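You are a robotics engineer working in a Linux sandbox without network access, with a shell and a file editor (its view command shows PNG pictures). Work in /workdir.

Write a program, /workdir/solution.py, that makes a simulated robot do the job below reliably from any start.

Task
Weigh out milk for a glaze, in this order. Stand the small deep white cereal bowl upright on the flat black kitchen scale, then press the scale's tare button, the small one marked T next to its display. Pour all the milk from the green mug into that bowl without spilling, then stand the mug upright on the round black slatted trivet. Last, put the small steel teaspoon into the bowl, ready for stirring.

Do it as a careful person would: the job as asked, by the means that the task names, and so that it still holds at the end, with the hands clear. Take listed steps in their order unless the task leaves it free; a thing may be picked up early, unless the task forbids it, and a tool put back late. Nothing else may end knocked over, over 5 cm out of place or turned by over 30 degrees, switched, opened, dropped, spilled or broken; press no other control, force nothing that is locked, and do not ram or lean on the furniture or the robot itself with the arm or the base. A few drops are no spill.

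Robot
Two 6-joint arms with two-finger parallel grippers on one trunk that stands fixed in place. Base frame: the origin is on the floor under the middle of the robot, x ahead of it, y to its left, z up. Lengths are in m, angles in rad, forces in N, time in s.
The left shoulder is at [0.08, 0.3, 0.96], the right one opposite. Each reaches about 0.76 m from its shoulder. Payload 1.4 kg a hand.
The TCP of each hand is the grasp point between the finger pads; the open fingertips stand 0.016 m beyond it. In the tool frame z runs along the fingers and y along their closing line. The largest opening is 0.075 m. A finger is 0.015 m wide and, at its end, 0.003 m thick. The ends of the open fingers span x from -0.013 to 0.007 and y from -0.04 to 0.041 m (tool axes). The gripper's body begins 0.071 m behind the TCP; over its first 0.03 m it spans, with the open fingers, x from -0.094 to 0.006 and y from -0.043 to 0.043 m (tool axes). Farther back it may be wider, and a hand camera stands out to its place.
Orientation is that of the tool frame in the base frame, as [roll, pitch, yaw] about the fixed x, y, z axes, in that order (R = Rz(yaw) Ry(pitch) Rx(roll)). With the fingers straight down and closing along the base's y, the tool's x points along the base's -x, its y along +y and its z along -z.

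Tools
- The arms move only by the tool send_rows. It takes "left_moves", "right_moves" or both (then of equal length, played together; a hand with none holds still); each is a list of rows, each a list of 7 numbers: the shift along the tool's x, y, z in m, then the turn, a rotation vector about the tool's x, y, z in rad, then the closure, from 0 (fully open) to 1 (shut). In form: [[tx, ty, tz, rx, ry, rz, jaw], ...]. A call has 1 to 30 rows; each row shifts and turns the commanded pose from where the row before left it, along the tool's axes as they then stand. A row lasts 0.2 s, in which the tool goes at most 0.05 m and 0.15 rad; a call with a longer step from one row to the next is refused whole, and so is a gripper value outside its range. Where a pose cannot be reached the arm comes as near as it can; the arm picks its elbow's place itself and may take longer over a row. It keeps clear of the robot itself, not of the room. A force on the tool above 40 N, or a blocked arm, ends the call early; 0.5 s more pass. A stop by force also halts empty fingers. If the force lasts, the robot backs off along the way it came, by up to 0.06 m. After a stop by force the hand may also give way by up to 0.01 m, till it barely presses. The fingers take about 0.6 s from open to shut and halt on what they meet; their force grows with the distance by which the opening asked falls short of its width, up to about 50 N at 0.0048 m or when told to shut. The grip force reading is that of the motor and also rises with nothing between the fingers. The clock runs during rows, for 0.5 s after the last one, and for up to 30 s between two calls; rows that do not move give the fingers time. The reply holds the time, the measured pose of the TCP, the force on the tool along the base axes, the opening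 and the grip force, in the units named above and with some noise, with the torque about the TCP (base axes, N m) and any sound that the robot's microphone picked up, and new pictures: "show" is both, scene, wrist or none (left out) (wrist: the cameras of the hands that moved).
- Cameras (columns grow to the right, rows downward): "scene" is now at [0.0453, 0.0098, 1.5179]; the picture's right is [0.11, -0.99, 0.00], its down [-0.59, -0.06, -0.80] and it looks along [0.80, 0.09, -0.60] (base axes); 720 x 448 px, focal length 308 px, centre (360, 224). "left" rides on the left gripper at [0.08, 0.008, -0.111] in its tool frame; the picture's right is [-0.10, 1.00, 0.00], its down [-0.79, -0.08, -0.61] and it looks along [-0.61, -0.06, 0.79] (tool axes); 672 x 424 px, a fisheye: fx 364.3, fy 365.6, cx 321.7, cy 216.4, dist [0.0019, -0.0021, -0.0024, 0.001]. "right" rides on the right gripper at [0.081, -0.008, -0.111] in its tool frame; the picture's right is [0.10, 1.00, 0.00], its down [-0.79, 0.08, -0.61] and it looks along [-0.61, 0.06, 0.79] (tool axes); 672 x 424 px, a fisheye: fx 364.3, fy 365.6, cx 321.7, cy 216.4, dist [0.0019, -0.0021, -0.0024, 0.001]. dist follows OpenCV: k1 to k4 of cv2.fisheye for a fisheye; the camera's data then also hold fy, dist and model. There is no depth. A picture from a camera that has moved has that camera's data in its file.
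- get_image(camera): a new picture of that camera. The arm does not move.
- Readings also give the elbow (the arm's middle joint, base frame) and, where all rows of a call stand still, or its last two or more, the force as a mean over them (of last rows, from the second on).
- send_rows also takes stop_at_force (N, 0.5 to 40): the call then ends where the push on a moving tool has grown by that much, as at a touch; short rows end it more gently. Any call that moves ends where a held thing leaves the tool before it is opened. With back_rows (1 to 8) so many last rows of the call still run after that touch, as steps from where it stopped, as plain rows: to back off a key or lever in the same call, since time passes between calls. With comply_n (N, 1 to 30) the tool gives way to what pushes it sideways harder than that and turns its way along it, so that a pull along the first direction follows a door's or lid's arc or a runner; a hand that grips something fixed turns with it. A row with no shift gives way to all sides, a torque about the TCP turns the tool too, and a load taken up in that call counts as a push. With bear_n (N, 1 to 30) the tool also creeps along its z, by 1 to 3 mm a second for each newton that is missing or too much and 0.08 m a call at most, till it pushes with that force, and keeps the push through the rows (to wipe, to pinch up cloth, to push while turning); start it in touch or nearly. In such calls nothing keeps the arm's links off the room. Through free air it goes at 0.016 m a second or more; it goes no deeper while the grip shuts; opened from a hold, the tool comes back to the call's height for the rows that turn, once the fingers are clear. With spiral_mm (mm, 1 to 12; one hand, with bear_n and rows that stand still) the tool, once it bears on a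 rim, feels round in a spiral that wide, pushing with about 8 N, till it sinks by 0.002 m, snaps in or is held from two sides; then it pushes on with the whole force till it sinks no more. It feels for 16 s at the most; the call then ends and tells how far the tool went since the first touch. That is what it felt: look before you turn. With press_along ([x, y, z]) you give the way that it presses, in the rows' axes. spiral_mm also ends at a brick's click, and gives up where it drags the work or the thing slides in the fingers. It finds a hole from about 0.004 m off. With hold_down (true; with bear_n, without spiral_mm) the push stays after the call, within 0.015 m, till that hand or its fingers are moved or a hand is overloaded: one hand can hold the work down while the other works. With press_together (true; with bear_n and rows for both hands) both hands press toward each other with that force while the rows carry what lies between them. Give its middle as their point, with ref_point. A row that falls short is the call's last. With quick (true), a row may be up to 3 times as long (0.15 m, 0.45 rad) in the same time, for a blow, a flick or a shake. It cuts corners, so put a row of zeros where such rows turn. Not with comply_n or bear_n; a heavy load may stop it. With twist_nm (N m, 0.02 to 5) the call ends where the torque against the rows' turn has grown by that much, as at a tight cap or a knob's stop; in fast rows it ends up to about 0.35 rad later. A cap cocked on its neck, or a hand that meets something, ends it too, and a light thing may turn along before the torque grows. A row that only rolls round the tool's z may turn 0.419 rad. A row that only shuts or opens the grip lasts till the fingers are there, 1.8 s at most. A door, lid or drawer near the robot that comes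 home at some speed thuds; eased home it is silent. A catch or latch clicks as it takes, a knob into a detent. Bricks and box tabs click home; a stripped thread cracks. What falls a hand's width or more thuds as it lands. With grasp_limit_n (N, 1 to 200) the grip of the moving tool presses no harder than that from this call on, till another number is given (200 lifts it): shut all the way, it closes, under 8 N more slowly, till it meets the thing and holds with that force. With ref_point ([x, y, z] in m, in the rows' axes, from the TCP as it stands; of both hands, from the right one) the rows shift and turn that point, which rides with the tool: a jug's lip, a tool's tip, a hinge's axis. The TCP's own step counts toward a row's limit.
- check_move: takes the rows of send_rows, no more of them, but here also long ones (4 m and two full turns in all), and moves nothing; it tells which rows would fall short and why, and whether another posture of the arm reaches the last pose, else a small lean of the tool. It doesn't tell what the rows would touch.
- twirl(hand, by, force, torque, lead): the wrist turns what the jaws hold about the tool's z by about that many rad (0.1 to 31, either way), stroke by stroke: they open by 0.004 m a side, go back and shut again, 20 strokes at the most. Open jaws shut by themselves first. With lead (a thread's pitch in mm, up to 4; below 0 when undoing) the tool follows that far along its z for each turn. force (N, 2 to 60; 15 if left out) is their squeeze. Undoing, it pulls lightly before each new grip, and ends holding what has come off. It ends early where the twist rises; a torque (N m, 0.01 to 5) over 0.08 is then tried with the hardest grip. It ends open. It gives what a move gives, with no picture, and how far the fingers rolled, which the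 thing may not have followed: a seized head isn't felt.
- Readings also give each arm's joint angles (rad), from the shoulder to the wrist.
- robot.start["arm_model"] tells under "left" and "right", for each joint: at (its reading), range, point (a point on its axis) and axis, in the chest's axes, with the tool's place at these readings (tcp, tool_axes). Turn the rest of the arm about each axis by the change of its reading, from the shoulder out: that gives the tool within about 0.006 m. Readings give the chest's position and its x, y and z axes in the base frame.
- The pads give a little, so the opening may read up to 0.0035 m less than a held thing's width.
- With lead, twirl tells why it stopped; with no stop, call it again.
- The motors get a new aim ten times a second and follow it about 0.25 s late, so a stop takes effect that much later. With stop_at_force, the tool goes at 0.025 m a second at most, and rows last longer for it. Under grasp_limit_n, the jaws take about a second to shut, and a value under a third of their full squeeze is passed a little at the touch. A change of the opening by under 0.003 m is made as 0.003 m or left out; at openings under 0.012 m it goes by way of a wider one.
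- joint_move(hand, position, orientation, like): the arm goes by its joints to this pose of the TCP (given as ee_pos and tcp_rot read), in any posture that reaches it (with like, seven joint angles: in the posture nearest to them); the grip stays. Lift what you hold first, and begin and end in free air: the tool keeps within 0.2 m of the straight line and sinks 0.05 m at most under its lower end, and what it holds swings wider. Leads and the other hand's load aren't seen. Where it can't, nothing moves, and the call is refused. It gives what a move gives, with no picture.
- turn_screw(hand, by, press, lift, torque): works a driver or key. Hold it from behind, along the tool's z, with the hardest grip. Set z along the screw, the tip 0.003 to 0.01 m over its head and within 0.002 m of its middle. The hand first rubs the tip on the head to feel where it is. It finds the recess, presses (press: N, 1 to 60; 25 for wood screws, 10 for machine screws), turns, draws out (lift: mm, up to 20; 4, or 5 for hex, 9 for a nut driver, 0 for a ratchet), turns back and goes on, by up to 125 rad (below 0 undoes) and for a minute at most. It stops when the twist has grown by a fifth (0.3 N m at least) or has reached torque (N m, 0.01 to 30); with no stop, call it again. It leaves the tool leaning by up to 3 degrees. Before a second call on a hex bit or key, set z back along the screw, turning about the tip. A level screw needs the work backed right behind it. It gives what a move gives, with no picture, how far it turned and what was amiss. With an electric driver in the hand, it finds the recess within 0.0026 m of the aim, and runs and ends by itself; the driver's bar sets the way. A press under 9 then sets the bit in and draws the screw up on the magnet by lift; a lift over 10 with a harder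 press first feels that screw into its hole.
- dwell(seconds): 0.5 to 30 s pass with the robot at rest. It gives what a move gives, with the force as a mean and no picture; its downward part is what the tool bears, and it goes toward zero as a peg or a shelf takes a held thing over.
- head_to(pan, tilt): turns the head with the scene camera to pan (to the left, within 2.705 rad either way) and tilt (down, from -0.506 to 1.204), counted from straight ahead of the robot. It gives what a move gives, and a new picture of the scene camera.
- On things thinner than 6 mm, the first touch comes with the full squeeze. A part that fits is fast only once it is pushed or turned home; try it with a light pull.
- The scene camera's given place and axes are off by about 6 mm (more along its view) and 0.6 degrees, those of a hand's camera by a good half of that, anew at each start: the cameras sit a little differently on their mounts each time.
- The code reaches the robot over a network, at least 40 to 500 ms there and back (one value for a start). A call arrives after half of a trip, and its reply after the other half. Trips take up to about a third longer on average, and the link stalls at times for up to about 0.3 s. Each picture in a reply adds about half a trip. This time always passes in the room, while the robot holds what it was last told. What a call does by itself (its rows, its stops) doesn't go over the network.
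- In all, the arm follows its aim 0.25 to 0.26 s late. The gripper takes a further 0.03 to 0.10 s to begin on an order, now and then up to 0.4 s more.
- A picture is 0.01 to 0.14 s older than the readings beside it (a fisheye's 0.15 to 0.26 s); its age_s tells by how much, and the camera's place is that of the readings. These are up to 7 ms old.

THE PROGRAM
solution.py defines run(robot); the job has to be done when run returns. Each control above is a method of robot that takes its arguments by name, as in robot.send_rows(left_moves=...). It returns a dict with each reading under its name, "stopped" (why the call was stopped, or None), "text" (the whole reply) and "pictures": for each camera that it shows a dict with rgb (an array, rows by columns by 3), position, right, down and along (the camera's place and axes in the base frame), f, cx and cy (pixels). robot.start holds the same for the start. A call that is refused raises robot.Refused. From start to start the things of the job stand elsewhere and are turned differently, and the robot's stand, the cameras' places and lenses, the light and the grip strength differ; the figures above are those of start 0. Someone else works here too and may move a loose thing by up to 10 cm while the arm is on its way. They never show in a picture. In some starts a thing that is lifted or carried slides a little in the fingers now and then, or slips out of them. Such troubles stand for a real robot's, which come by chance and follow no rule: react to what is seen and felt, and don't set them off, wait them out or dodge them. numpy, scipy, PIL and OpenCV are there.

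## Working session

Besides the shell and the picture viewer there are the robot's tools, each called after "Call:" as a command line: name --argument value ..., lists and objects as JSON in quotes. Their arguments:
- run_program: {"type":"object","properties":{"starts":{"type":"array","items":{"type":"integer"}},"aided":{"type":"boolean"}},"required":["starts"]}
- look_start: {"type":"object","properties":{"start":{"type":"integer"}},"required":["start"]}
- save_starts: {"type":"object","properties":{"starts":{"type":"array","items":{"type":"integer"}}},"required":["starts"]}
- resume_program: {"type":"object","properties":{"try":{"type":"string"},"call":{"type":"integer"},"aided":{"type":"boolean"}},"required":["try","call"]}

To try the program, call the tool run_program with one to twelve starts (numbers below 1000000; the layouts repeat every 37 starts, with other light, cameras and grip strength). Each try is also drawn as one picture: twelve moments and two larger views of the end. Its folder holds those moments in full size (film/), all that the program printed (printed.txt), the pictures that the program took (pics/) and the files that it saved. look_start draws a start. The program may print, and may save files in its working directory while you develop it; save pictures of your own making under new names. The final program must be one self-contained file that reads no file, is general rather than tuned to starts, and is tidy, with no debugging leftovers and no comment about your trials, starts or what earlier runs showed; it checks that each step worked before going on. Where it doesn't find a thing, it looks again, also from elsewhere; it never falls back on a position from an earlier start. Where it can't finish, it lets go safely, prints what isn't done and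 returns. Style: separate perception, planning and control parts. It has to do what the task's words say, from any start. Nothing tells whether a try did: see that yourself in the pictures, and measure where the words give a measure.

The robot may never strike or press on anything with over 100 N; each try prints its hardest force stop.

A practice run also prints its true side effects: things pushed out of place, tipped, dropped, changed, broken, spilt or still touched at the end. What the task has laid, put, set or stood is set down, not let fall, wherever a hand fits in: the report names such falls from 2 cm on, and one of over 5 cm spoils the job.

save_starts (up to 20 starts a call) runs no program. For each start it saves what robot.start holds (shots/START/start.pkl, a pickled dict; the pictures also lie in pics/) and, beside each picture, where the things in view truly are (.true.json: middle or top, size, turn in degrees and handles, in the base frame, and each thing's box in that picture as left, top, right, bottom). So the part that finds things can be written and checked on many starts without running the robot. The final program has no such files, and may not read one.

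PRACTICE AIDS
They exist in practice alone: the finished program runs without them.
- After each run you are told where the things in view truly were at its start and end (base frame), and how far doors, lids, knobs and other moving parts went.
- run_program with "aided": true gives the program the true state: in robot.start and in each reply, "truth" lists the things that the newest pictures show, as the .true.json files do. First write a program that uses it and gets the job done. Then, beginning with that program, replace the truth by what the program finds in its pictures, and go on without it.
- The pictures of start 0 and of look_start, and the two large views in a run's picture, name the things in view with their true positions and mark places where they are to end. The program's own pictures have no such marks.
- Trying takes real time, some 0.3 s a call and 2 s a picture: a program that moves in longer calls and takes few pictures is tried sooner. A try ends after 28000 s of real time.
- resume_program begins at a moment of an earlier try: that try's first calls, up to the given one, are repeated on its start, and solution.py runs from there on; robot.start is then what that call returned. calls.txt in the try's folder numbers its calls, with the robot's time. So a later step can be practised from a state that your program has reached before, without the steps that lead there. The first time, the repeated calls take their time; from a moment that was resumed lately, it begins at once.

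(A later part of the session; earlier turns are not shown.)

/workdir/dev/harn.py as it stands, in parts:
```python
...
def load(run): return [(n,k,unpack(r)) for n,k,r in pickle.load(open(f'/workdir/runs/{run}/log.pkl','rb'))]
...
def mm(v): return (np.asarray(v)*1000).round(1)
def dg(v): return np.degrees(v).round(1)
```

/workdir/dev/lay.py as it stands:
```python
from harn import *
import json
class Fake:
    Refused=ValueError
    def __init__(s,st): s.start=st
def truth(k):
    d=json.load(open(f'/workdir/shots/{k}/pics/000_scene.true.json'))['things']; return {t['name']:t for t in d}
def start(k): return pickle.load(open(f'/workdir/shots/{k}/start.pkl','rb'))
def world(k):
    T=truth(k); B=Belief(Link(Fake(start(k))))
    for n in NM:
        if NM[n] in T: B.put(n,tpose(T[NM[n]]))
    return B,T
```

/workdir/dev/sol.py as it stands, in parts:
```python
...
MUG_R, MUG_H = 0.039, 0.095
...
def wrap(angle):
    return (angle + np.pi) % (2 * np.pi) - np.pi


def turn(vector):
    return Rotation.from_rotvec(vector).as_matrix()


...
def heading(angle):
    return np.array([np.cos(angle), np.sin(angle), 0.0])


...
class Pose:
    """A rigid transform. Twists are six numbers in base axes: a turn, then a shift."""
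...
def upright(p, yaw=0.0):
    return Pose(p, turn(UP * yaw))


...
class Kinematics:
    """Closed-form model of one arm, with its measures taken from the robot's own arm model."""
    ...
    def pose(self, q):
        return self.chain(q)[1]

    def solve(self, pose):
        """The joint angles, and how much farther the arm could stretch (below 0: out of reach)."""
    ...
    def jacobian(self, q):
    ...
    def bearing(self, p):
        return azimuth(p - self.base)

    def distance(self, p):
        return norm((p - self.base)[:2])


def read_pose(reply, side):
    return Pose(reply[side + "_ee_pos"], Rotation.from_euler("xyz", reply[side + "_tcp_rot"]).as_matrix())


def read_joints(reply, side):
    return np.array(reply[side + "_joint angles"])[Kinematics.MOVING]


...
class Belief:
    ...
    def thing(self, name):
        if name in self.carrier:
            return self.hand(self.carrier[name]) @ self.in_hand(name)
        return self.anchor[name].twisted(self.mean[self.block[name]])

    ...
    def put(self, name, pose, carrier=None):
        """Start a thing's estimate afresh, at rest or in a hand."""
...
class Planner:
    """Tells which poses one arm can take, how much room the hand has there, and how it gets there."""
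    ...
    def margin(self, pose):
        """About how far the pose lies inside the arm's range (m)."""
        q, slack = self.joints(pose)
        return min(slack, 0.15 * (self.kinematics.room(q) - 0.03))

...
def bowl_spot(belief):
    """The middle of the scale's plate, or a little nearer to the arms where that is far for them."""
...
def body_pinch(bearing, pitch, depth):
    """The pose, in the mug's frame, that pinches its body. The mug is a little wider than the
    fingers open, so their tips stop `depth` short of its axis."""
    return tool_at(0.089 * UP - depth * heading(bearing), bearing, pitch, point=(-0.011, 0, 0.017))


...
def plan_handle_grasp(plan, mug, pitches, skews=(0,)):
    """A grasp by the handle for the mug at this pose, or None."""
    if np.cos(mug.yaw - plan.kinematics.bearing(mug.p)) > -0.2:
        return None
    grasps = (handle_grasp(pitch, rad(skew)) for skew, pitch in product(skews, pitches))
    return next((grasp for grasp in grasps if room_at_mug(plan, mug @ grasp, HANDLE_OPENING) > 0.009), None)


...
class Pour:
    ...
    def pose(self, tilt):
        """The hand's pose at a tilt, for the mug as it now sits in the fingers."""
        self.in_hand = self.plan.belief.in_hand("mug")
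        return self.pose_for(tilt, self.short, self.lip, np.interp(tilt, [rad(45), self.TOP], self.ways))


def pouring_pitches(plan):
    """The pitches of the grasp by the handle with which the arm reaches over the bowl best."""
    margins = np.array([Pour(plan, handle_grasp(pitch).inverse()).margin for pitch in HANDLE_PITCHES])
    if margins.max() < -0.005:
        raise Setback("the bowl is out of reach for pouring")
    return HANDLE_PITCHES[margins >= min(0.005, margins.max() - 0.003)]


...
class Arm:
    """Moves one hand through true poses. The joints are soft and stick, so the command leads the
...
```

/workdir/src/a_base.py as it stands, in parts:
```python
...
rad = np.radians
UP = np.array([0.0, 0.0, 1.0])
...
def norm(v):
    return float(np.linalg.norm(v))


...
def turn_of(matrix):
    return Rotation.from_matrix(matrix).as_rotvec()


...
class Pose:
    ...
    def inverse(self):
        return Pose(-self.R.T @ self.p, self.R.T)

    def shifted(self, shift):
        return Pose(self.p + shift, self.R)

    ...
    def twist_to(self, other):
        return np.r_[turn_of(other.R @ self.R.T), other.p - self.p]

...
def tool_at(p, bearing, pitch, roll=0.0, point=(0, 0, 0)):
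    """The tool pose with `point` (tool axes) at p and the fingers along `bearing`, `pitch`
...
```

```bash
cd /workdir/dev; export OMP_NUM_THREADS=1; cat > t_j2.py <<'P'
from harn import *
import sys,glob
L=pickle.load(open(glob.glob(f'/workdir/runs/{sys.argv[1]}*')[0]+'/log.pkl','rb')); side=sys.argv[2]
K=Kinematics(L[0][2],side)
cmd=read_pose(L[0][2],side)
for i,(n,k,r) in enumerate(L):
    if n=='joint_move' and k['hand']==side: cmd=Pose(k['position'],Rotation.from_euler('xyz',k['orientation']).as_matrix())
    for row in k.get(side+'_moves',[]): cmd=cmd@Pose(row[:3],turn(row[3:6]))
    if int(sys.argv[3])<=i<=int(sys.argv[4]) and n=='send_rows' and side+'_moves' in k:
        q,s=K.solve(cmd); qr=read_joints(r,side); w=np.r_[r[side+'_moment'],r[side+'_wrist_force']]; d=Arm.SOFTNESS*(K.jacobian(qr).T@w)
        print(i,'cmd',dg(q[1:4]),'read-cmd',dg(qr-q),'by wrench',dg(d),'fk err',mm(K.pose(qr).p-read_pose(r,side).p),r['stopped'] and 'STOP')
    if r.get('stopped'): cmd=read_pose(r,side)
P
python t_j2.py 018_start30 right 68 110; echo; python t_j2.py 018_start0 right 148 164
```

```text
68 cmd [60.6 39.  17.5] read-cmd [-0.3 -1.6  1.7 -1.2 -0.5 -0.5] by wrench [ 0.1  0.2  1.   8.1 -1.4  0.2] fk err [0.5 0.1 0.6] None
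69 cmd [61.6 37.9 18.2] read-cmd [-0.4 -1.1  0.8 -0.7 -0.6 -0.3] by wrench [-0.3 -0.5  0.3  5.  -0.5 -0.1] fk err [ 0.2 -0.3 -0.3] None
71 cmd [63.6 36.3 16.4] read-cmd [-0.6 -0.1 -0.1  0.7 -0.3 -0.6] by wrench [ -0.8  -1.1  -1.8 -12.7   2.4  -1.1] fk err [ 0.1 -0.2 -0.4] None
72 cmd [61.4 38.3 16. ] read-cmd [-0.4  1.4 -0.4  0.5  0.1 -0.5] by wrench [ -0.6  -0.5  -1.9 -15.2   3.   -1.3] fk err [ 0.3 -0.1  1. ] None
73 cmd [60.7 37.7 16. ] read-cmd [-0.1  1.3  0.3  0.6  0.2 -0.3] by wrench [ 0.4  1.1  0.9  3.7 -0.9 -0. ] fk err [ 0.   0.3 -0.2] None
74 cmd [60.7 37.7 16. ] read-cmd [-0.1  1.1  0.1  0.3  0.2 -0.1] by wrench [-0.2 -0.4 -1.  -7.3  1.  -0.5] fk err [ 0.3  0.1 -0.3] None
75 cmd [60.7 37.7 16. ] read-cmd [-0.1  1.  -0.1  0.9 -0.1 -0.1] by wrench [-0.1  0.8  0.6  2.2 -0.  -0.1] fk err [0.2 0.6 0.7] None
76 cmd [60.7 37.7 16. ] read-cmd [-0.   1.  -0.7  1.7 -0.1 -0.1] by wrench [-0.1  0.8  1.   5.7 -0.3 -0.1] fk err [-0.   0.4 -0.7] None
77 cmd [60.7 37.7 16. ] read-cmd [ 0.1  1.  -0.5  0.9 -0.3 -0.3] by wrench [-0.4 -0.   0.   0.2  0.7 -0.9] fk err [ 0.3 -0.1  0.3] None
79 cmd [60.7 37.7 16. ] read-cmd [ 0.1  0.7  0.1  0.6 -0.5 -0.3] by wrench [-0.   0.3  0.8  6.2 -0.7 -0.1] fk err [-0.2  0.2 -0.1] None
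80 cmd [59.2 35.8 11.1] read-cmd [ 0.1  2.1  1.1  6.4  0.3 -0.4] by wrench [ 0.4  2.5  2.3 12.5 -1.   0. ] fk err [ 0.3 -0.2 -0. ] None
81 cmd [62.4 24.1 21. ] read-cmd [ 0.1  4.  -2.6  7.2  0.4 -0.2] by wrench [ 0.4  2.4  1.1 -0.3  0.6 -0.1] fk err [ 0.3 -0.4  0.2] None
82 cmd [61.6 24.  19.1] read-cmd [ 0.3  3.9  1.8  9.7  0.8 -0.2] by wrench [-0.3  0.6  0.3  1.   0.6 -0.2] fk err [0.2 0.1 0.1] STOP
83 cmd [60.9 24.2 23.5] read-cmd [-0.1  1.   4.6  0.8  0.5 -0.2] by wrench [ 0.4  3.8  2.8 13.  -0.3 -0. ] fk err [ 0.2  0.4 -0.5] None
87 cmd [59.1 24.2 20.8] read-cmd [-0.4 -1.1  7.9 -0.1  0.1  0.1] by wrench [-0.2  2.7  1.2  1.3  1.6 -0.1] fk err [ 0.2 -0.1  0.5] None
88 cmd [61.5 26.7 27.6] read-cmd [-0.2 -0.6  4.8  0.2  0.4  0. ] by wrench [-0.2  1.5  0.4 -2.8  1.3 -0.4] fk err [-0.2  0.7 -0.2] None
91 cmd [61.4 26.2 20.5] read-cmd [-0.4  0.2  4.5  1.2  0.1  0.4] by wrench [-0.3  1.1 -0.3 -7.4 -1.2 -0.1] fk err [ 0.3 -0.4  0.3] None
92 cmd [66.5 25.   8.4] read-cmd [-0.4 -0.2  2.5  3.  -0.7  0. ] by wrench [-0.4  1.4  1.5  9.6  2.   0.5] fk err [ 0.   0.4 -0.3] None
95 cmd [62.5 35.9 -5.7] read-cmd [-0.3  2.9  0.1  3.6 -0.4  0.2] by wrench [-0.5  2.6  2.   9.1  1.6  1.2] fk err [0.2 0.2 0. ] None
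96 cmd [ 60.6  45.4 -18.7] read-cmd [-0.7  3.8 -0.9  6.   0.8  0.3] by wrench [-0.5 -0.1 -0.  -0.   1.   0.2] fk err [ 0.2  0.2 -0.5] STOP
97 cmd [ 62.2  41.6 -13.5] read-cmd [-0.   1.9  2.6  1.7  0.1  0.2] by wrench [-1.4  2.3  2.4 10.6  6.5  0.8] fk err [ 0.2 -0.3  0.2] None
101 cmd [62.1 24.8 26.7] read-cmd [ 0.7  0.8  2.5  2.8 -0.1 -0.8] by wrench [ 0.1  2.3  1.9 10.3 -0.  -0.2] fk err [0.4 0.1 0.1] None
102 cmd [61.8 24.8 25.8] read-cmd [ 0.6  0.5  4.5  1.9 -0.3 -0.6] by wrench [ 0.4  2.4  1.8  8.3 -0.5  0.1] fk err [ 0.5 -0.4  0.9] None
105 cmd [63.  24.9 14.5] read-cmd [ 0.  -0.8  6.4  2.  -1.   0.3] by wrench [ 0.2  1.5  0.3 -2.2 -2.1  0.9] fk err [ 0.2  0.  -0.6] None
106 cmd [62.9 37.  -5.3] read-cmd [-0.1 -0.5  2.8  3.6 -0.7  0.7] by wrench [-0.6  1.   1.2  6.9  2.8 -0.2] fk err [0.  0.1 0.7] None
109 cmd [ 60.   45.8 -19.6] read-cmd [-0.8  2.4  1.7  6.4 -0.2  0.9] by wrench [-0.8  0.2  0.1  0.5  1.   0.2] fk err [ 0.2 -0.5 -0.2] STOP
110 cmd [ 60.2  44.4 -14.1] read-cmd [ 0.1  1.9  2.   2.5 -0.   0.2] by wrench [ 0.9  2.6  0.7  1.7 -7.8  1.1] fk err [-0.1  0.   0.5] None

148 cmd [58.1 35.9 65.5] read-cmd [-0.1  0.4  0.1  0.2  0.3  0.2] by wrench [-0.1  0.   0.1  1.2 -0.6 -0. ] fk err [0.3 0.6 0.5] None
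149 cmd [56.7 35.4 64.2] read-cmd [-0.1  1.6  0.2  2.   3.3 -0. ] by wrench [-0.2  1.3  0.9  2.7  3.3  0.4] fk err [ 0.1  0.6 -0.2] None
150 cmd [58.2 24.4 73.4] read-cmd [-0.1  1.9  2.2  0.5  3.4 -0.1] by wrench [-0.9  1.8  0.8 -1.5  5.6 -0.8] fk err [ 0.1  0.3 -0. ] None
151 cmd [58.  26.1 72.4] read-cmd [-0.1  1.7  0.8  1.6  3.6 -0.1] by wrench [-0.1  1.7  1.2  4.3  3.9  0.6] fk err [-0.2  0.   0.3] None
152 cmd [57.7 26.5 71.8] read-cmd [-0.1  2.1 -0.4  2.   3.8  0. ] by wrench [-1.3  1.  -0.2 -7.8  5.2 -2. ] fk err [-0.4 -0.2 -0.7] None
155 cmd [63.9 23.9 16.6] read-cmd [-0.3  0.1  4.4  3.7 -0.5 -0.3] by wrench [-0.7  2.8  2.7 16.4  2.1 -1.2] fk err [-0.1 -0.  -0.4] None
156 cmd [64.4 24.2 17.8] read-cmd [-0.2  1.1  2.2  5.1 -0.6 -0.1] by wrench [-0.5  3.   2.5 12.8  0.9 -0.3] fk err [ 0.3 -0.5  0.8] None
159 cmd [55.1 44.4 -9.5] read-cmd [-0.2  3.6 -0.1  7.3 -0.9  0.8] by wrench [ 0.2  1.6  0.2 -1.4 -4.3  1.1] fk err [-0.1  0.5  0.4] None
160 cmd [ 56.9  51.  -26.2] read-cmd [-0.2  1.4  0.9  6.4 -0.3  1.2] by wrench [ 0.8  1.3  0.4  1.8 -4.3  1.1] fk err [-0.2  0.4 -0.6] None
163 cmd [ 58.8  54.3 -35.3] read-cmd [-0.3  1.   0.9  6.5  0.4  1.3] by wrench [-0.7  1.   0.6  3.1  0.5  0.4] fk err [ 0.1 -0.1  0.6] None
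164 cmd [ 60.6  56.9 -43.9] read-cmd [-0.1  1.1  0.9  7.1  0.6  1.5] by wrench [ 0.5  2.1  0.7  5.1 -4.7  1.8] fk err [-0.2  0.4 -0.2] None
```

```bash
cd /workdir; python - <<'P'
import pickle
L=pickle.load(open('/workdir/runs/018_start30/log.pkl','rb'))
rows=L[82][1]['right_moves']
for r in rows: print([round(x,4) for x in r])
open('solution.py','w').write(f'''
import numpy as np
ROWS={rows}
def show(w,r): print(w,r['t'],r['right_ee_pos'],np.degrees(r['right_joint angles']).round(1).tolist(),r['right_wrist_force'],r['right_moment'],r.get('stopped')); return r.get('stopped')
def run(robot):
    show('s',robot.start)
    print(robot.check_move(right_moves=ROWS)['text'])
    back=[[-x for x in r[:6]]+[1.0] for r in ROWS[::-1]]
    for k in range(4): show(k,robot.send_rows(right_moves=ROWS[k:k+1]))
    show('dwell',robot.dwell(seconds=1))
    for name,rows in (('back',back),('same',ROWS),('back',back),('same',ROWS),('more',ROWS),('more',ROWS)):
        if show(name,robot.send_rows(right_moves=rows)): break
''')
P
```

```text
[-0.0042, -0.0004, -0.001, 0.0006, -0.0108, -0.0033, 1.0]
[-0.0045, -0.0002, -0.0006, 0.0006, -0.0122, -0.002, 1.0]
[-0.0045, -0.0002, -0.0006, 0.0006, -0.0122, -0.002, 1.0]
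[-0.0045, -0.0002, -0.0006, 0.0006, -0.0122, -0.002, 1.0]
```

Call:
resume_program --try "018_start30" --call 81

```text
start 30: the program ran to its end; ended at 154 s after 12 calls; force stops 0; side effects: mug is still touched; picture: runs/022_start30/film.png
truly, at the start (base frame, m): cereal bowl middle [0.669, 0.438, 0.914], turned 155.0 degrees; kitchen scale middle [0.713, 0.152, 0.889], turned -84.0 degrees; kitchen scale tare button middle [0.634, 0.088, 0.899], slid to -0.0 (shut 0.0, open 0.002); mug middle [0.741, -0.027, 0.927], turned -123.0 degrees; trivet middle [0.586, -0.248, 0.889], turned -126.0 degrees; teaspoon middle [0.495, 0.209, 0.887], turned 86.0 degrees
truly, at the end (base frame, m): cereal bowl middle [0.703, 0.134, 0.932], turned 121.0 degrees; kitchen scale middle [0.713, 0.152, 0.889], turned -84.0 degrees; kitchen scale tare button middle [0.634, 0.088, 0.899], slid to -0.0 (shut 0.0, open 0.002); mug middle [0.766, -0.023, 0.991], turned -147.0 degrees; trivet middle [0.586, -0.248, 0.889], turned -126.0 degrees; teaspoon middle [0.495, 0.209, 0.887], turned 86.0 degrees; cutlery drawer middle [0.731, 0.099, 0.725], slid to 0.0 (shut 0.0, open 0.4); steel mixing bowl middle [1.1, -0.01, 0.93], turned -90.0 degrees; skimmer middle [1.05, 0.18, 0.889], turned 0.0 degrees
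truly, parts that move: kitchen scale tare button slides from 0 (shut) to 2 (open) mm: -0 at the start, -0 to 0.8 on the way, -0 at the end; cutlery drawer slides from 0 (shut) to 400 (open) mm: 0 at the start, 0 to 0 on the way, 0 at the end
s 139.1 [0.7145, -0.0526, 0.9905] [18.5, 66.4, 0.0, 21.5, 28.2, 79.1, -6.5] [7.6, 2.8, -4.1] [-0.16, 0.25, -0.03] None
every row is in reach
0 140.2 [0.7143, -0.0523, 0.9927] [18.6, 66.7, 0.0, 20.4, 29.0, 79.1, -6.5] [2.0, 0.3, -3.3] [-0.15, 0.16, 0.05] None
1 141.1 [0.7141, -0.0523, 0.9851] [18.6, 65.7, 0.0, 23.7, 27.0, 79.1, -6.5] [-6.9, -1.9, -5.9] [-0.08, 0.09, 0.08] None
2 142.0 [0.717, -0.0516, 0.9968] [18.5, 65.4, 0.0, 23.3, 26.0, 78.8, -6.5] [8.0, 3.2, -2.5] [-0.15, 0.19, 0.01] None
3 142.8 [0.7161, -0.0517, 0.9993] [18.5, 65.2, 0.0, 23.0, 26.4, 79.0, -6.4] [-7.1, -1.1, -5.3] [-0.1, 0.14, 0.07] None
dwell 144.5 [0.7161, -0.0517, 0.9998] [18.5, 65.2, 0.0, 22.9, 26.4, 79.0, -6.4] [-3.0, -0.8, -4.2] [-0.14, 0.18, 0.05] None
back 146.0 [0.7134, -0.0532, 0.9932] [18.5, 66.2, 0.0, 21.2, 28.9, 79.1, -6.4] [-1.0, 0.9, -3.7] [-0.13, 0.19, 0.02] None
same 147.5 [0.7158, -0.0527, 0.9979] [18.5, 65.2, 0.0, 23.1, 26.7, 79.0, -6.5] [-4.5, -1.2, -5.6] [-0.14, 0.25, 0.02] None
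back 149.0 [0.714, -0.0534, 0.9977] [18.5, 65.3, 0.0, 22.5, 27.8, 79.2, -6.3] [-10.9, -3.8, -5.0] [-0.11, 0.02, 0.03] None
same 150.5 [0.7174, -0.0528, 0.9991] [18.4, 67.9, 0.0, 17.5, 29.5, 79.1, -6.4] [0.9, 0.4, -4.7] [-0.15, 0.2, -0.03] None
more 152.2 [0.7211, -0.0522, 1.0215] [18.4, 66.0, 0.0, 18.7, 26.7, 79.1, -6.4] [7.8, 2.7, -4.1] [-0.2, 0.37, -0.04] None
more 153.7 [0.7236, -0.0504, 1.0291] [18.4, 64.0, 0.0, 22.8, 22.6, 78.7, -6.3] [12.0, 4.9, -3.2] [-0.26, 0.33, -0.09] None
```

```bash
cd /workdir; cat > /tmp/body.py <<'P'

def run(robot):
    K=Kinematics(robot.start,'left'); S=1/np.array([80,80,80,10,10,10])
    P=tool_at(np.array([0.66,0.30,0.92]),0.0,rad(33))
    st={}
    def home():
        robot.joint_move(hand='left',position=P.p.tolist(),orientation=Rotation.from_matrix(P.R).as_euler('xyz').tolist())
        robot.send_rows(left_moves=[[0]*6+[1]]*2)
        st['c']=P
        go([P.shifted(-0.005*k*UP) for k in range(1,9)],'down')
        st['q']=K.solve(st['c'])[0]; st['F']=0
    def go(poses,w):
        rows=[]
        for p in poses:
            s=st['c'].inverse()@p; rows.append([*s.p.tolist(),*turn_of(s.R).tolist(),1.0]); st['c']=p
        r=robot.send_rows(left_moves=rows); c=st['c']
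        t=c.twist_to(read_pose(r,'left'))
        print(r['t'],w,'n',len(rows),'lag',round(1000*norm(t[3:]),1),round(np.degrees(norm(t[:3])),1),np.degrees(read_joints(r,'left')-K.solve(c)[0]).round(1).tolist(),r['left_wrist_force'],r['stopped'] and r['stopped'][:90])
        if r['stopped']: st['c']=read_pose(r,'left')
        return r['stopped']
    def at(F):
        q=st['q']; lever=K.pose(q).R@[0,0,0.07]
        return K.pose(q+F*S*(K.jacobian(q).T@np.r_[np.cross(lever,-UP),-UP]))
    def up(): go([st['c'].shifted(0.02*k*UP) for k in range(1,7)],'up'); print()
    home(); F=0
    for G in (2,3,4,4.5,5,5.5,6,6.5,7,7.5,8,9,10):
        if go([at(f) for f in np.linspace(F,G,9)[1:]],G): break
        F=G
    up(); home(); go([at(f) for f in np.linspace(0,2,5)[1:]],2)
    for G in (5,6,7,8,9,10):
        if go([at(f) for f in np.r_[np.linspace(2,G,9)[1:],np.linspace(G,G+.1,10),np.linspace(G,2,8)]],G): break
    up()
P
cat src/a_base.py /tmp/body.py > solution.py
```

```text
(no output)
```

Call:
resume_program --try "018_start30" --call 55

```text
start 30: the program ran to its end; ended at 170 s after 25 calls; force stops 0; side effects: none; picture: runs/023_start30/film.png
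truly, at the start (base frame, m): cereal bowl middle [0.669, 0.438, 0.914], turned 155.0 degrees; kitchen scale middle [0.713, 0.152, 0.889], turned -84.0 degrees; kitchen scale tare button middle [0.634, 0.088, 0.899], slid to -0.0 (shut 0.0, open 0.002); mug middle [0.741, -0.027, 0.927], turned -123.0 degrees; trivet middle [0.586, -0.248, 0.889], turned -126.0 degrees; teaspoon middle [0.495, 0.209, 0.887], turned 86.0 degrees
truly, at the end (base frame, m): cereal bowl middle [0.703, 0.134, 0.932], turned 121.0 degrees; kitchen scale middle [0.713, 0.152, 0.889], turned -84.0 degrees; kitchen scale tare button middle [0.634, 0.088, 0.899], slid to -0.0 (shut 0.0, open 0.002); mug middle [0.741, -0.027, 0.927], turned -123.0 degrees; trivet middle [0.586, -0.248, 0.889], turned -126.0 degrees; teaspoon middle [0.495, 0.209, 0.887], turned 86.0 degrees; tongs middle [0.946, 0.38, 0.895], turned 2.0 degrees; cutlery drawer middle [0.731, 0.099, 0.725], slid to 0.0 (shut 0.0, open 0.4); wooden spoon middle [0.95, 0.451, 0.888], turned -2.0 degrees; skimmer middle [1.05, 0.18, 0.889], turned 0.0 degrees
truly, parts that move: kitchen scale tare button slides from 0 (shut) to 2 (open) mm: -0 at the start, -0 to 0.8 on the way, -0 at the end; cutlery drawer slides from 0 (shut) to 400 (open) mm: 0 at the start, 0 to 0 on the way, 0 at the end
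100.7 down n 8 lag 17.1 0.6 [0.0, -1.5, -1.2, 2.0, 0.0, -0.2] [0.9, -0.2, 7.7] None
103.0 2 n 8 lag 41.2 4.9 [0.0, -2.5, -1.5, -0.7, -0.1, -0.2] [-2.1, 0.0, 8.2] None
105.3 3 n 8 lag 53.1 7.1 [-0.1, -3.1, -1.8, -2.3, -0.1, -0.2] [1.4, -1.0, 10.2] None
107.6 4 n 8 lag 65.1 9.2 [0.1, -3.6, -2.0, -3.7, 0.1, -0.3] [-2.8, -0.3, 10.4] None
109.9 4.5 n 8 lag 71.2 10.2 [0.1, -3.8, -2.1, -4.4, 0.0, -0.3] [-0.5, -0.2, 9.3] None
112.2 5 n 8 lag 77.4 11.4 [0.2, -4.0, -2.1, -5.2, 0.1, -0.2] [3.4, 1.0, 11.0] None
114.5 5.5 n 8 lag 82.7 12.2 [0.2, -4.2, -2.6, -5.4, 0.1, -0.2] [1.2, 0.4, 11.9] None
116.8 6 n 8 lag 88.8 13.3 [0.0, -4.4, -2.6, -6.3, 0.0, -0.3] [3.9, 0.3, 13.1] None
119.1 6.5 n 8 lag 94.2 14.1 [0.1, -4.6, -3.0, -6.7, 0.1, -0.3] [-0.9, -1.5, 12.6] None
121.4 7 n 8 lag 100.5 15.4 [0.0, -4.9, -2.9, -7.5, 0.0, -0.3] [6.2, -0.4, 14.7] None
124.3 7.5 n 8 lag 112.8 17.7 [0.1, -5.1, -3.5, -9.1, 0.0, -0.3] [0.5, -1.0, 0.5] stopped in row 8 (left hand): the arm was blocked (hand on something outside); the command
126.2 up n 6 lag 17.4 2.7 [-0.2, 1.6, -0.7, 1.7, -0.0, -0.0] [-1.7, -1.7, -3.8] None

130.7 down n 8 lag 17.6 0.9 [0.1, -1.6, -1.0, 1.7, 0.0, -0.3] [2.0, 0.5, 8.3] None
132.2 2 n 4 lag 41.6 5.1 [0.1, -2.6, -1.4, -1.1, 0.1, -0.3] [0.0, 0.1, 8.7] None
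138.1 5 n 26 lag 41.6 5.0 [0.1, -2.5, -1.5, -1.0, 0.1, -0.3] [-0.8, 0.3, 8.9] None
144.0 6 n 26 lag 42.4 5.4 [0.1, -2.8, -1.1, -1.5, 0.1, -0.3] [5.1, -0.2, 10.5] None
149.9 7 n 26 lag 41.1 4.9 [0.0, -2.4, -1.7, -0.7, 0.2, -0.3] [-0.5, 0.7, 8.3] None
155.8 8 n 26 lag 41.3 5.0 [0.0, -2.5, -1.5, -0.9, 0.1, -0.3] [-1.3, -0.8, 7.6] None
161.8 9 n 26 lag 41.6 5.1 [0.2, -2.6, -1.5, -1.0, 0.2, -0.3] [6.6, 0.1, 7.9] None
167.7 10 n 26 lag 41.9 5.1 [0.0, -2.6, -1.4, -1.1, 0.1, -0.3] [-0.7, -0.4, 6.7] None
169.6 up n 6 lag 8.8 1.1 [0.1, 0.6, 0.5, 0.0, 0.1, -0.3] [-0.7, -0.2, -3.0] None
```

```bash
cd /workdir; python - <<'P'
import pickle
L=pickle.load(open('/workdir/runs/018_start30/log.pkl','rb'))
print({k:v for k,v in L[96][1].items() if k!='right_moves'})
open('solution.py','w').write(f'''
import numpy as np
R96={L[96][1]['right_moves']}
R82={L[82][1]['right_moves']}
def show(w,r): print(w,r['t'],r['right_ee_pos'],np.degrees(r['right_joint angles']).round(1).tolist(),r['right_wrist_force'],r['right_moment'],r.get('stopped')); return r.get('stopped')
def run(robot):
    show('s',robot.start)
    show('same',robot.send_rows(right_moves=R96 if robot.start['t']>150 else R82))
''')
P
```

```text
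{}
```

Call:
resume_program --try "018_start30" --call 95

```text
start 30: the program ran to its end; ended at 161 s after 1 calls; force stops 0; side effects: mug tipped; mug is still touched; picture: runs/024_start30/film.png
truly, at the start (base frame, m): cereal bowl middle [0.669, 0.438, 0.914], turned 155.0 degrees; kitchen scale middle [0.713, 0.152, 0.889], turned -84.0 degrees; kitchen scale tare button middle [0.634, 0.088, 0.899], slid to -0.0 (shut 0.0, open 0.002); mug middle [0.741, -0.027, 0.927], turned -123.0 degrees; trivet middle [0.586, -0.248, 0.889], turned -126.0 degrees; teaspoon middle [0.495, 0.209, 0.887], turned 86.0 degrees
truly, at the end (base frame, m): cereal bowl middle [0.703, 0.134, 0.932], turned 122.0 degrees; kitchen scale middle [0.713, 0.152, 0.889], turned -84.0 degrees; kitchen scale tare button middle [0.634, 0.088, 0.899], slid to -0.0 (shut 0.0, open 0.002); mug middle [0.771, 0.058, 0.991], turned -136.0 degrees; trivet middle [0.586, -0.248, 0.889], turned -126.0 degrees; teaspoon middle [0.495, 0.209, 0.887], turned 86.0 degrees; cutlery drawer middle [0.731, 0.099, 0.725], slid to 0.0 (shut 0.0, open 0.4); skimmer middle [1.05, 0.18, 0.889], turned 0.0 degrees; steel mixing bowl middle [1.1, -0.01, 0.93], turned -90.0 degrees; tongs middle [0.946, 0.38, 0.895], turned 2.0 degrees
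truly, parts that move: kitchen scale tare button slides from 0 (shut) to 2 (open) mm: -0 at the start, -0 to -0 on the way, -0 at the end; cutlery drawer slides from 0 (shut) to 400 (open) mm: 0 at the start, 0 to 0 on the way, 0 at the end
s 158.1 [0.7116, 0.0389, 1.0143] [33.2, 65.3, 0.0, 36.1, -2.2, 104.6, -46.7] [-3.3, -2.8, -4.9] [-0.02, 0.25, -0.02] None
same 160.4 [0.7132, 0.0418, 1.0116] [33.5, 64.2, 0.0, 44.8, -15.2, 104.0, -55.5] [15.4, 8.9, -3.3] [-0.14, 0.4, -0.07] None
```

Call:
resume_program --try "018_start30" --call 81

```text
start 30: the program ran to its end; ended at 141 s after 1 calls; force stops 0; side effects: mug is still touched; picture: runs/025_start30/film.png
truly, at the start (base frame, m): cereal bowl middle [0.669, 0.438, 0.914], turned 155.0 degrees; kitchen scale middle [0.713, 0.152, 0.889], turned -84.0 degrees; kitchen scale tare button middle [0.634, 0.088, 0.899], slid to -0.0 (shut 0.0, open 0.002); mug middle [0.741, -0.027, 0.927], turned -123.0 degrees; trivet middle [0.586, -0.248, 0.889], turned -126.0 degrees; teaspoon middle [0.495, 0.209, 0.887], turned 86.0 degrees
truly, at the end (base frame, m): cereal bowl middle [0.703, 0.134, 0.932], turned 121.0 degrees; kitchen scale middle [0.713, 0.152, 0.889], turned -84.0 degrees; kitchen scale tare button middle [0.634, 0.088, 0.899], slid to -0.0 (shut 0.0, open 0.002); mug middle [0.745, -0.03, 0.93], turned -148.0 degrees; trivet middle [0.586, -0.248, 0.889], turned -126.0 degrees; teaspoon middle [0.495, 0.209, 0.887], turned 86.0 degrees; cutlery drawer middle [0.731, 0.099, 0.725], slid to 0.0 (shut 0.0, open 0.4); steel mixing bowl middle [1.1, -0.01, 0.93], turned -90.0 degrees; skimmer middle [1.05, 0.18, 0.889], turned 0.0 degrees
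truly, parts that move: kitchen scale tare button slides from 0 (shut) to 2 (open) mm: -0 at the start, -0 to -0 on the way, -0 at the end; cutlery drawer slides from 0 (shut) to 400 (open) mm: 0 at the start, 0 to 0 on the way, 0 at the end
s 139.1 [0.7145, -0.0526, 0.9905] [18.5, 66.4, 0.0, 21.5, 28.2, 79.1, -6.5] [7.6, 2.8, -4.1] [-0.16, 0.25, -0.03] None
same 141.1 [0.7058, -0.0548, 0.9686] [18.6, 65.2, 0.0, 26.1, 28.8, 79.2, -6.4] [-0.1, -0.8, -0.3] [-0.11, 0.16, -0.02] stopped in row 4 (right hand): the arm was blocked; the commanded pose is now the measured one
```

```bash
cd /workdir/dev; export OMP_NUM_THREADS=1; cat > t_rim.py <<'P'
from lay import *
def wall_pinch(bearing,side,pitch,depth):
    chord=depth/np.tan(pitch)+0.015*np.sin(pitch); r=(MUG_R+np.sqrt((MUG_R-.004)**2-(chord/2)**2))/2
    return tool_at((MUG_H-depth)*UP+side*r*heading(bearing+np.pi/2)+(depth/np.tan(pitch)-chord/2)*heading(bearing),bearing,pitch,point=(0.003,0,0.017))
for k in range(37):
    B,T=world(k); R=Planner('right',B); L=Planner('left',B); spot=bowl_spot(B); B.put('bowl',upright(spot)); m=B.thing('mug'); b=R.kinematics.bearing(m.p)
    ps=pouring_pitches(R); g=plan_handle_grasp(R,m,ps,sorted(range(-32,33,8),key=abs))
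    o=[]
    for pitch in (35,28,22,16,12):
        best=max((min(R.margin(P),R.margin(P.shifted(.018*UP))),sw,s) for s in (1,-1) for sw in range(-40,41,5) for P in [upright(m.p)@wall_pinch(b+rad(sw),s,rad(pitch),.011)])
        o.append('%d:%d(%d)'%(pitch,1000*best[0],best[1]*best[2]))
    P=upright(m.p)@body_pinch(b,rad(16),.009)
    print(k,'d %.3f'%R.kinematics.distance(m.p),'left d %.3f'%L.kinematics.distance(m.p),'bowl %.3f'%R.kinematics.distance(spot),'handle %4d'%np.degrees(wrap(m.yaw-b-np.pi)),'OK  ' if g else 'turn',*o,'body16 %d'%(1000*R.margin(P)))
P
python t_rim.py
```

```text
0 d 0.644 left d 0.701 bowl 0.757 handle  148 turn 35:29(15) 28:55(15) 22:75(10) 16:89(10) 12:94(10) body16 123
1 d 0.578 left d 0.664 bowl 0.740 handle  173 turn 35:88(15) 28:115(10) 22:135(10) 16:151(10) 12:146(25) body16 147
2 d 0.754 left d 0.866 bowl 0.719 handle  140 turn 35:-71(15) 28:-46(15) 22:-28(10) 16:-15(10) 12:-11(10) body16 16
3 d 0.697 left d 0.826 bowl 0.654 handle   55 OK   35:-18(15) 28:7(15) 22:25(10) 16:39(10) 12:44(10) body16 72
4 d 0.706 left d 0.815 bowl 0.717 handle   77 turn 35:-27(15) 28:-1(15) 22:16(10) 16:30(10) 12:34(10) body16 63
5 d 0.750 left d 0.783 bowl 0.740 handle  -22 OK   35:-67(15) 28:-42(15) 22:-24(10) 16:-11(10) 12:-7(10) body16 20
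6 d 0.682 left d 0.687 bowl 0.757 handle   80 turn 35:-5(15) 28:20(15) 22:39(10) 16:53(10) 12:57(10) body16 86
7 d 0.662 left d 0.678 bowl 0.740 handle   -3 OK   35:13(15) 28:39(15) 22:58(10) 16:73(10) 12:78(10) body16 106
8 d 0.705 left d 0.762 bowl 0.740 handle  166 turn 35:-25(15) 28:0(15) 22:18(10) 16:31(10) 12:36(10) body16 64
9 d 0.717 left d 0.762 bowl 0.740 handle  -21 OK   35:-36(15) 28:-11(15) 22:6(10) 16:20(10) 12:24(10) body16 52
10 d 0.709 left d 0.820 bowl 0.710 handle   14 OK   35:-29(15) 28:-4(15) 22:14(10) 16:28(10) 12:32(10) body16 60
11 d 0.723 left d 0.720 bowl 0.763 handle -117 turn 35:-42(15) 28:-17(15) 22:1(10) 16:14(10) 12:18(10) body16 47
12 d 0.608 left d 0.741 bowl 0.697 handle  179 turn 35:62(15) 28:88(15) 22:108(10) 16:124(10) 12:129(10) body16 155
13 d 0.511 left d 0.622 bowl 0.722 handle  169 turn 35:145(15) 28:164(-5) 22:158(-15) 16:145(-15) 12:137(-20) body16 110
14 d 0.679 left d 0.774 bowl 0.740 handle  176 turn 35:-2(15) 28:23(15) 22:42(10) 16:56(10) 12:60(10) body16 89
15 d 0.671 left d 0.737 bowl 0.740 handle  164 turn 35:5(15) 28:30(15) 22:49(10) 16:64(10) 12:68(10) body16 97
16 d 0.693 left d 0.768 bowl 0.740 handle  164 turn 35:-14(15) 28:10(15) 22:29(10) 16:43(10) 12:47(10) body16 76
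17 d 0.635 left d 0.604 bowl 0.769 handle  149 turn 35:38(15) 28:64(15) 22:83(10) 16:98(10) 12:103(10) body16 132
18 d 0.707 left d 0.778 bowl 0.746 handle -168 turn 35:-27(15) 28:-2(15) 22:16(10) 16:30(10) 12:34(10) body16 62
19 d 0.768 left d 0.836 bowl 0.740 handle -103 turn 35:-84(15) 28:-59(15) 22:-41(10) 16:-28(10) 12:-24(10) body16 3
20 d 0.728 left d 0.715 bowl 0.744 handle  -23 OK   35:-46(15) 28:-21(15) 22:-3(10) 16:10(10) 12:14(10) body16 42
21 d 0.701 left d 0.715 bowl 0.753 handle  161 turn 35:-22(15) 28:2(15) 22:21(10) 16:35(10) 12:39(10) body16 68
22 d 0.613 left d 0.721 bowl 0.681 handle  173 turn 35:57(15) 28:83(15) 22:103(10) 16:118(10) 12:123(10) body16 152
23 d 0.651 left d 0.682 bowl 0.740 handle  169 turn 35:23(15) 28:49(15) 22:68(10) 16:83(10) 12:88(10) body16 116
24 d 0.584 left d 0.717 bowl 0.705 handle  -21 OK   35:83(15) 28:109(10) 22:130(10) 16:146(10) 12:145(25) body16 149
25 d 0.573 left d 0.640 bowl 0.740 handle -104 turn 35:92(15) 28:119(10) 22:140(10) 16:156(10) 12:145(25) body16 146
26 d 0.739 left d 0.832 bowl 0.719 handle   82 turn 35:-56(15) 28:-32(15) 22:-13(10) 16:0(10) 12:3(10) body16 31
27 d 0.706 left d 0.757 bowl 0.740 handle  -24 OK   35:-27(15) 28:-1(15) 22:16(10) 16:30(10) 12:34(10) body16 63
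28 d 0.533 left d 0.625 bowl 0.740 handle  -38 OK   35:126(15) 28:154(10) 22:163(-5) 16:158(-15) 12:141(-20) body16 124
29 d 0.716 left d 0.764 bowl 0.754 handle  -15 OK   35:-36(15) 28:-10(15) 22:7(10) 16:21(10) 12:25(10) body16 53
30 d 0.749 left d 0.758 bowl 0.771 handle   34 OK   35:-66(15) 28:-42(15) 22:-23(10) 16:-10(10) 12:-6(10) body16 21
31 d 0.665 left d 0.775 bowl 0.705 handle   70 OK   35:10(15) 28:36(15) 22:55(10) 16:69(10) 12:74(10) body16 102
32 d 0.598 left d 0.632 bowl 0.760 handle   49 OK   35:71(15) 28:97(15) 22:117(10) 16:133(10) 12:138(10) body16 152
33 d 0.627 left d 0.671 bowl 0.740 handle  158 turn 35:45(15) 28:71(15) 22:90(10) 16:105(10) 12:111(10) body16 139
34 d 0.759 left d 0.832 bowl 0.740 handle  176 turn 35:-76(15) 28:-51(15) 22:-33(10) 16:-20(10) 12:-16(10) body16 11
35 d 0.662 left d 0.701 bowl 0.750 handle  -22 OK   35:13(15) 28:38(15) 22:57(10) 16:72(10) 12:77(10) body16 105
36 d 0.748 left d 0.917 bowl 0.719 handle -175 turn 35:-66(15) 28:-41(15) 22:-23(10) 16:-9(10) 12:-5(10) body16 22
```

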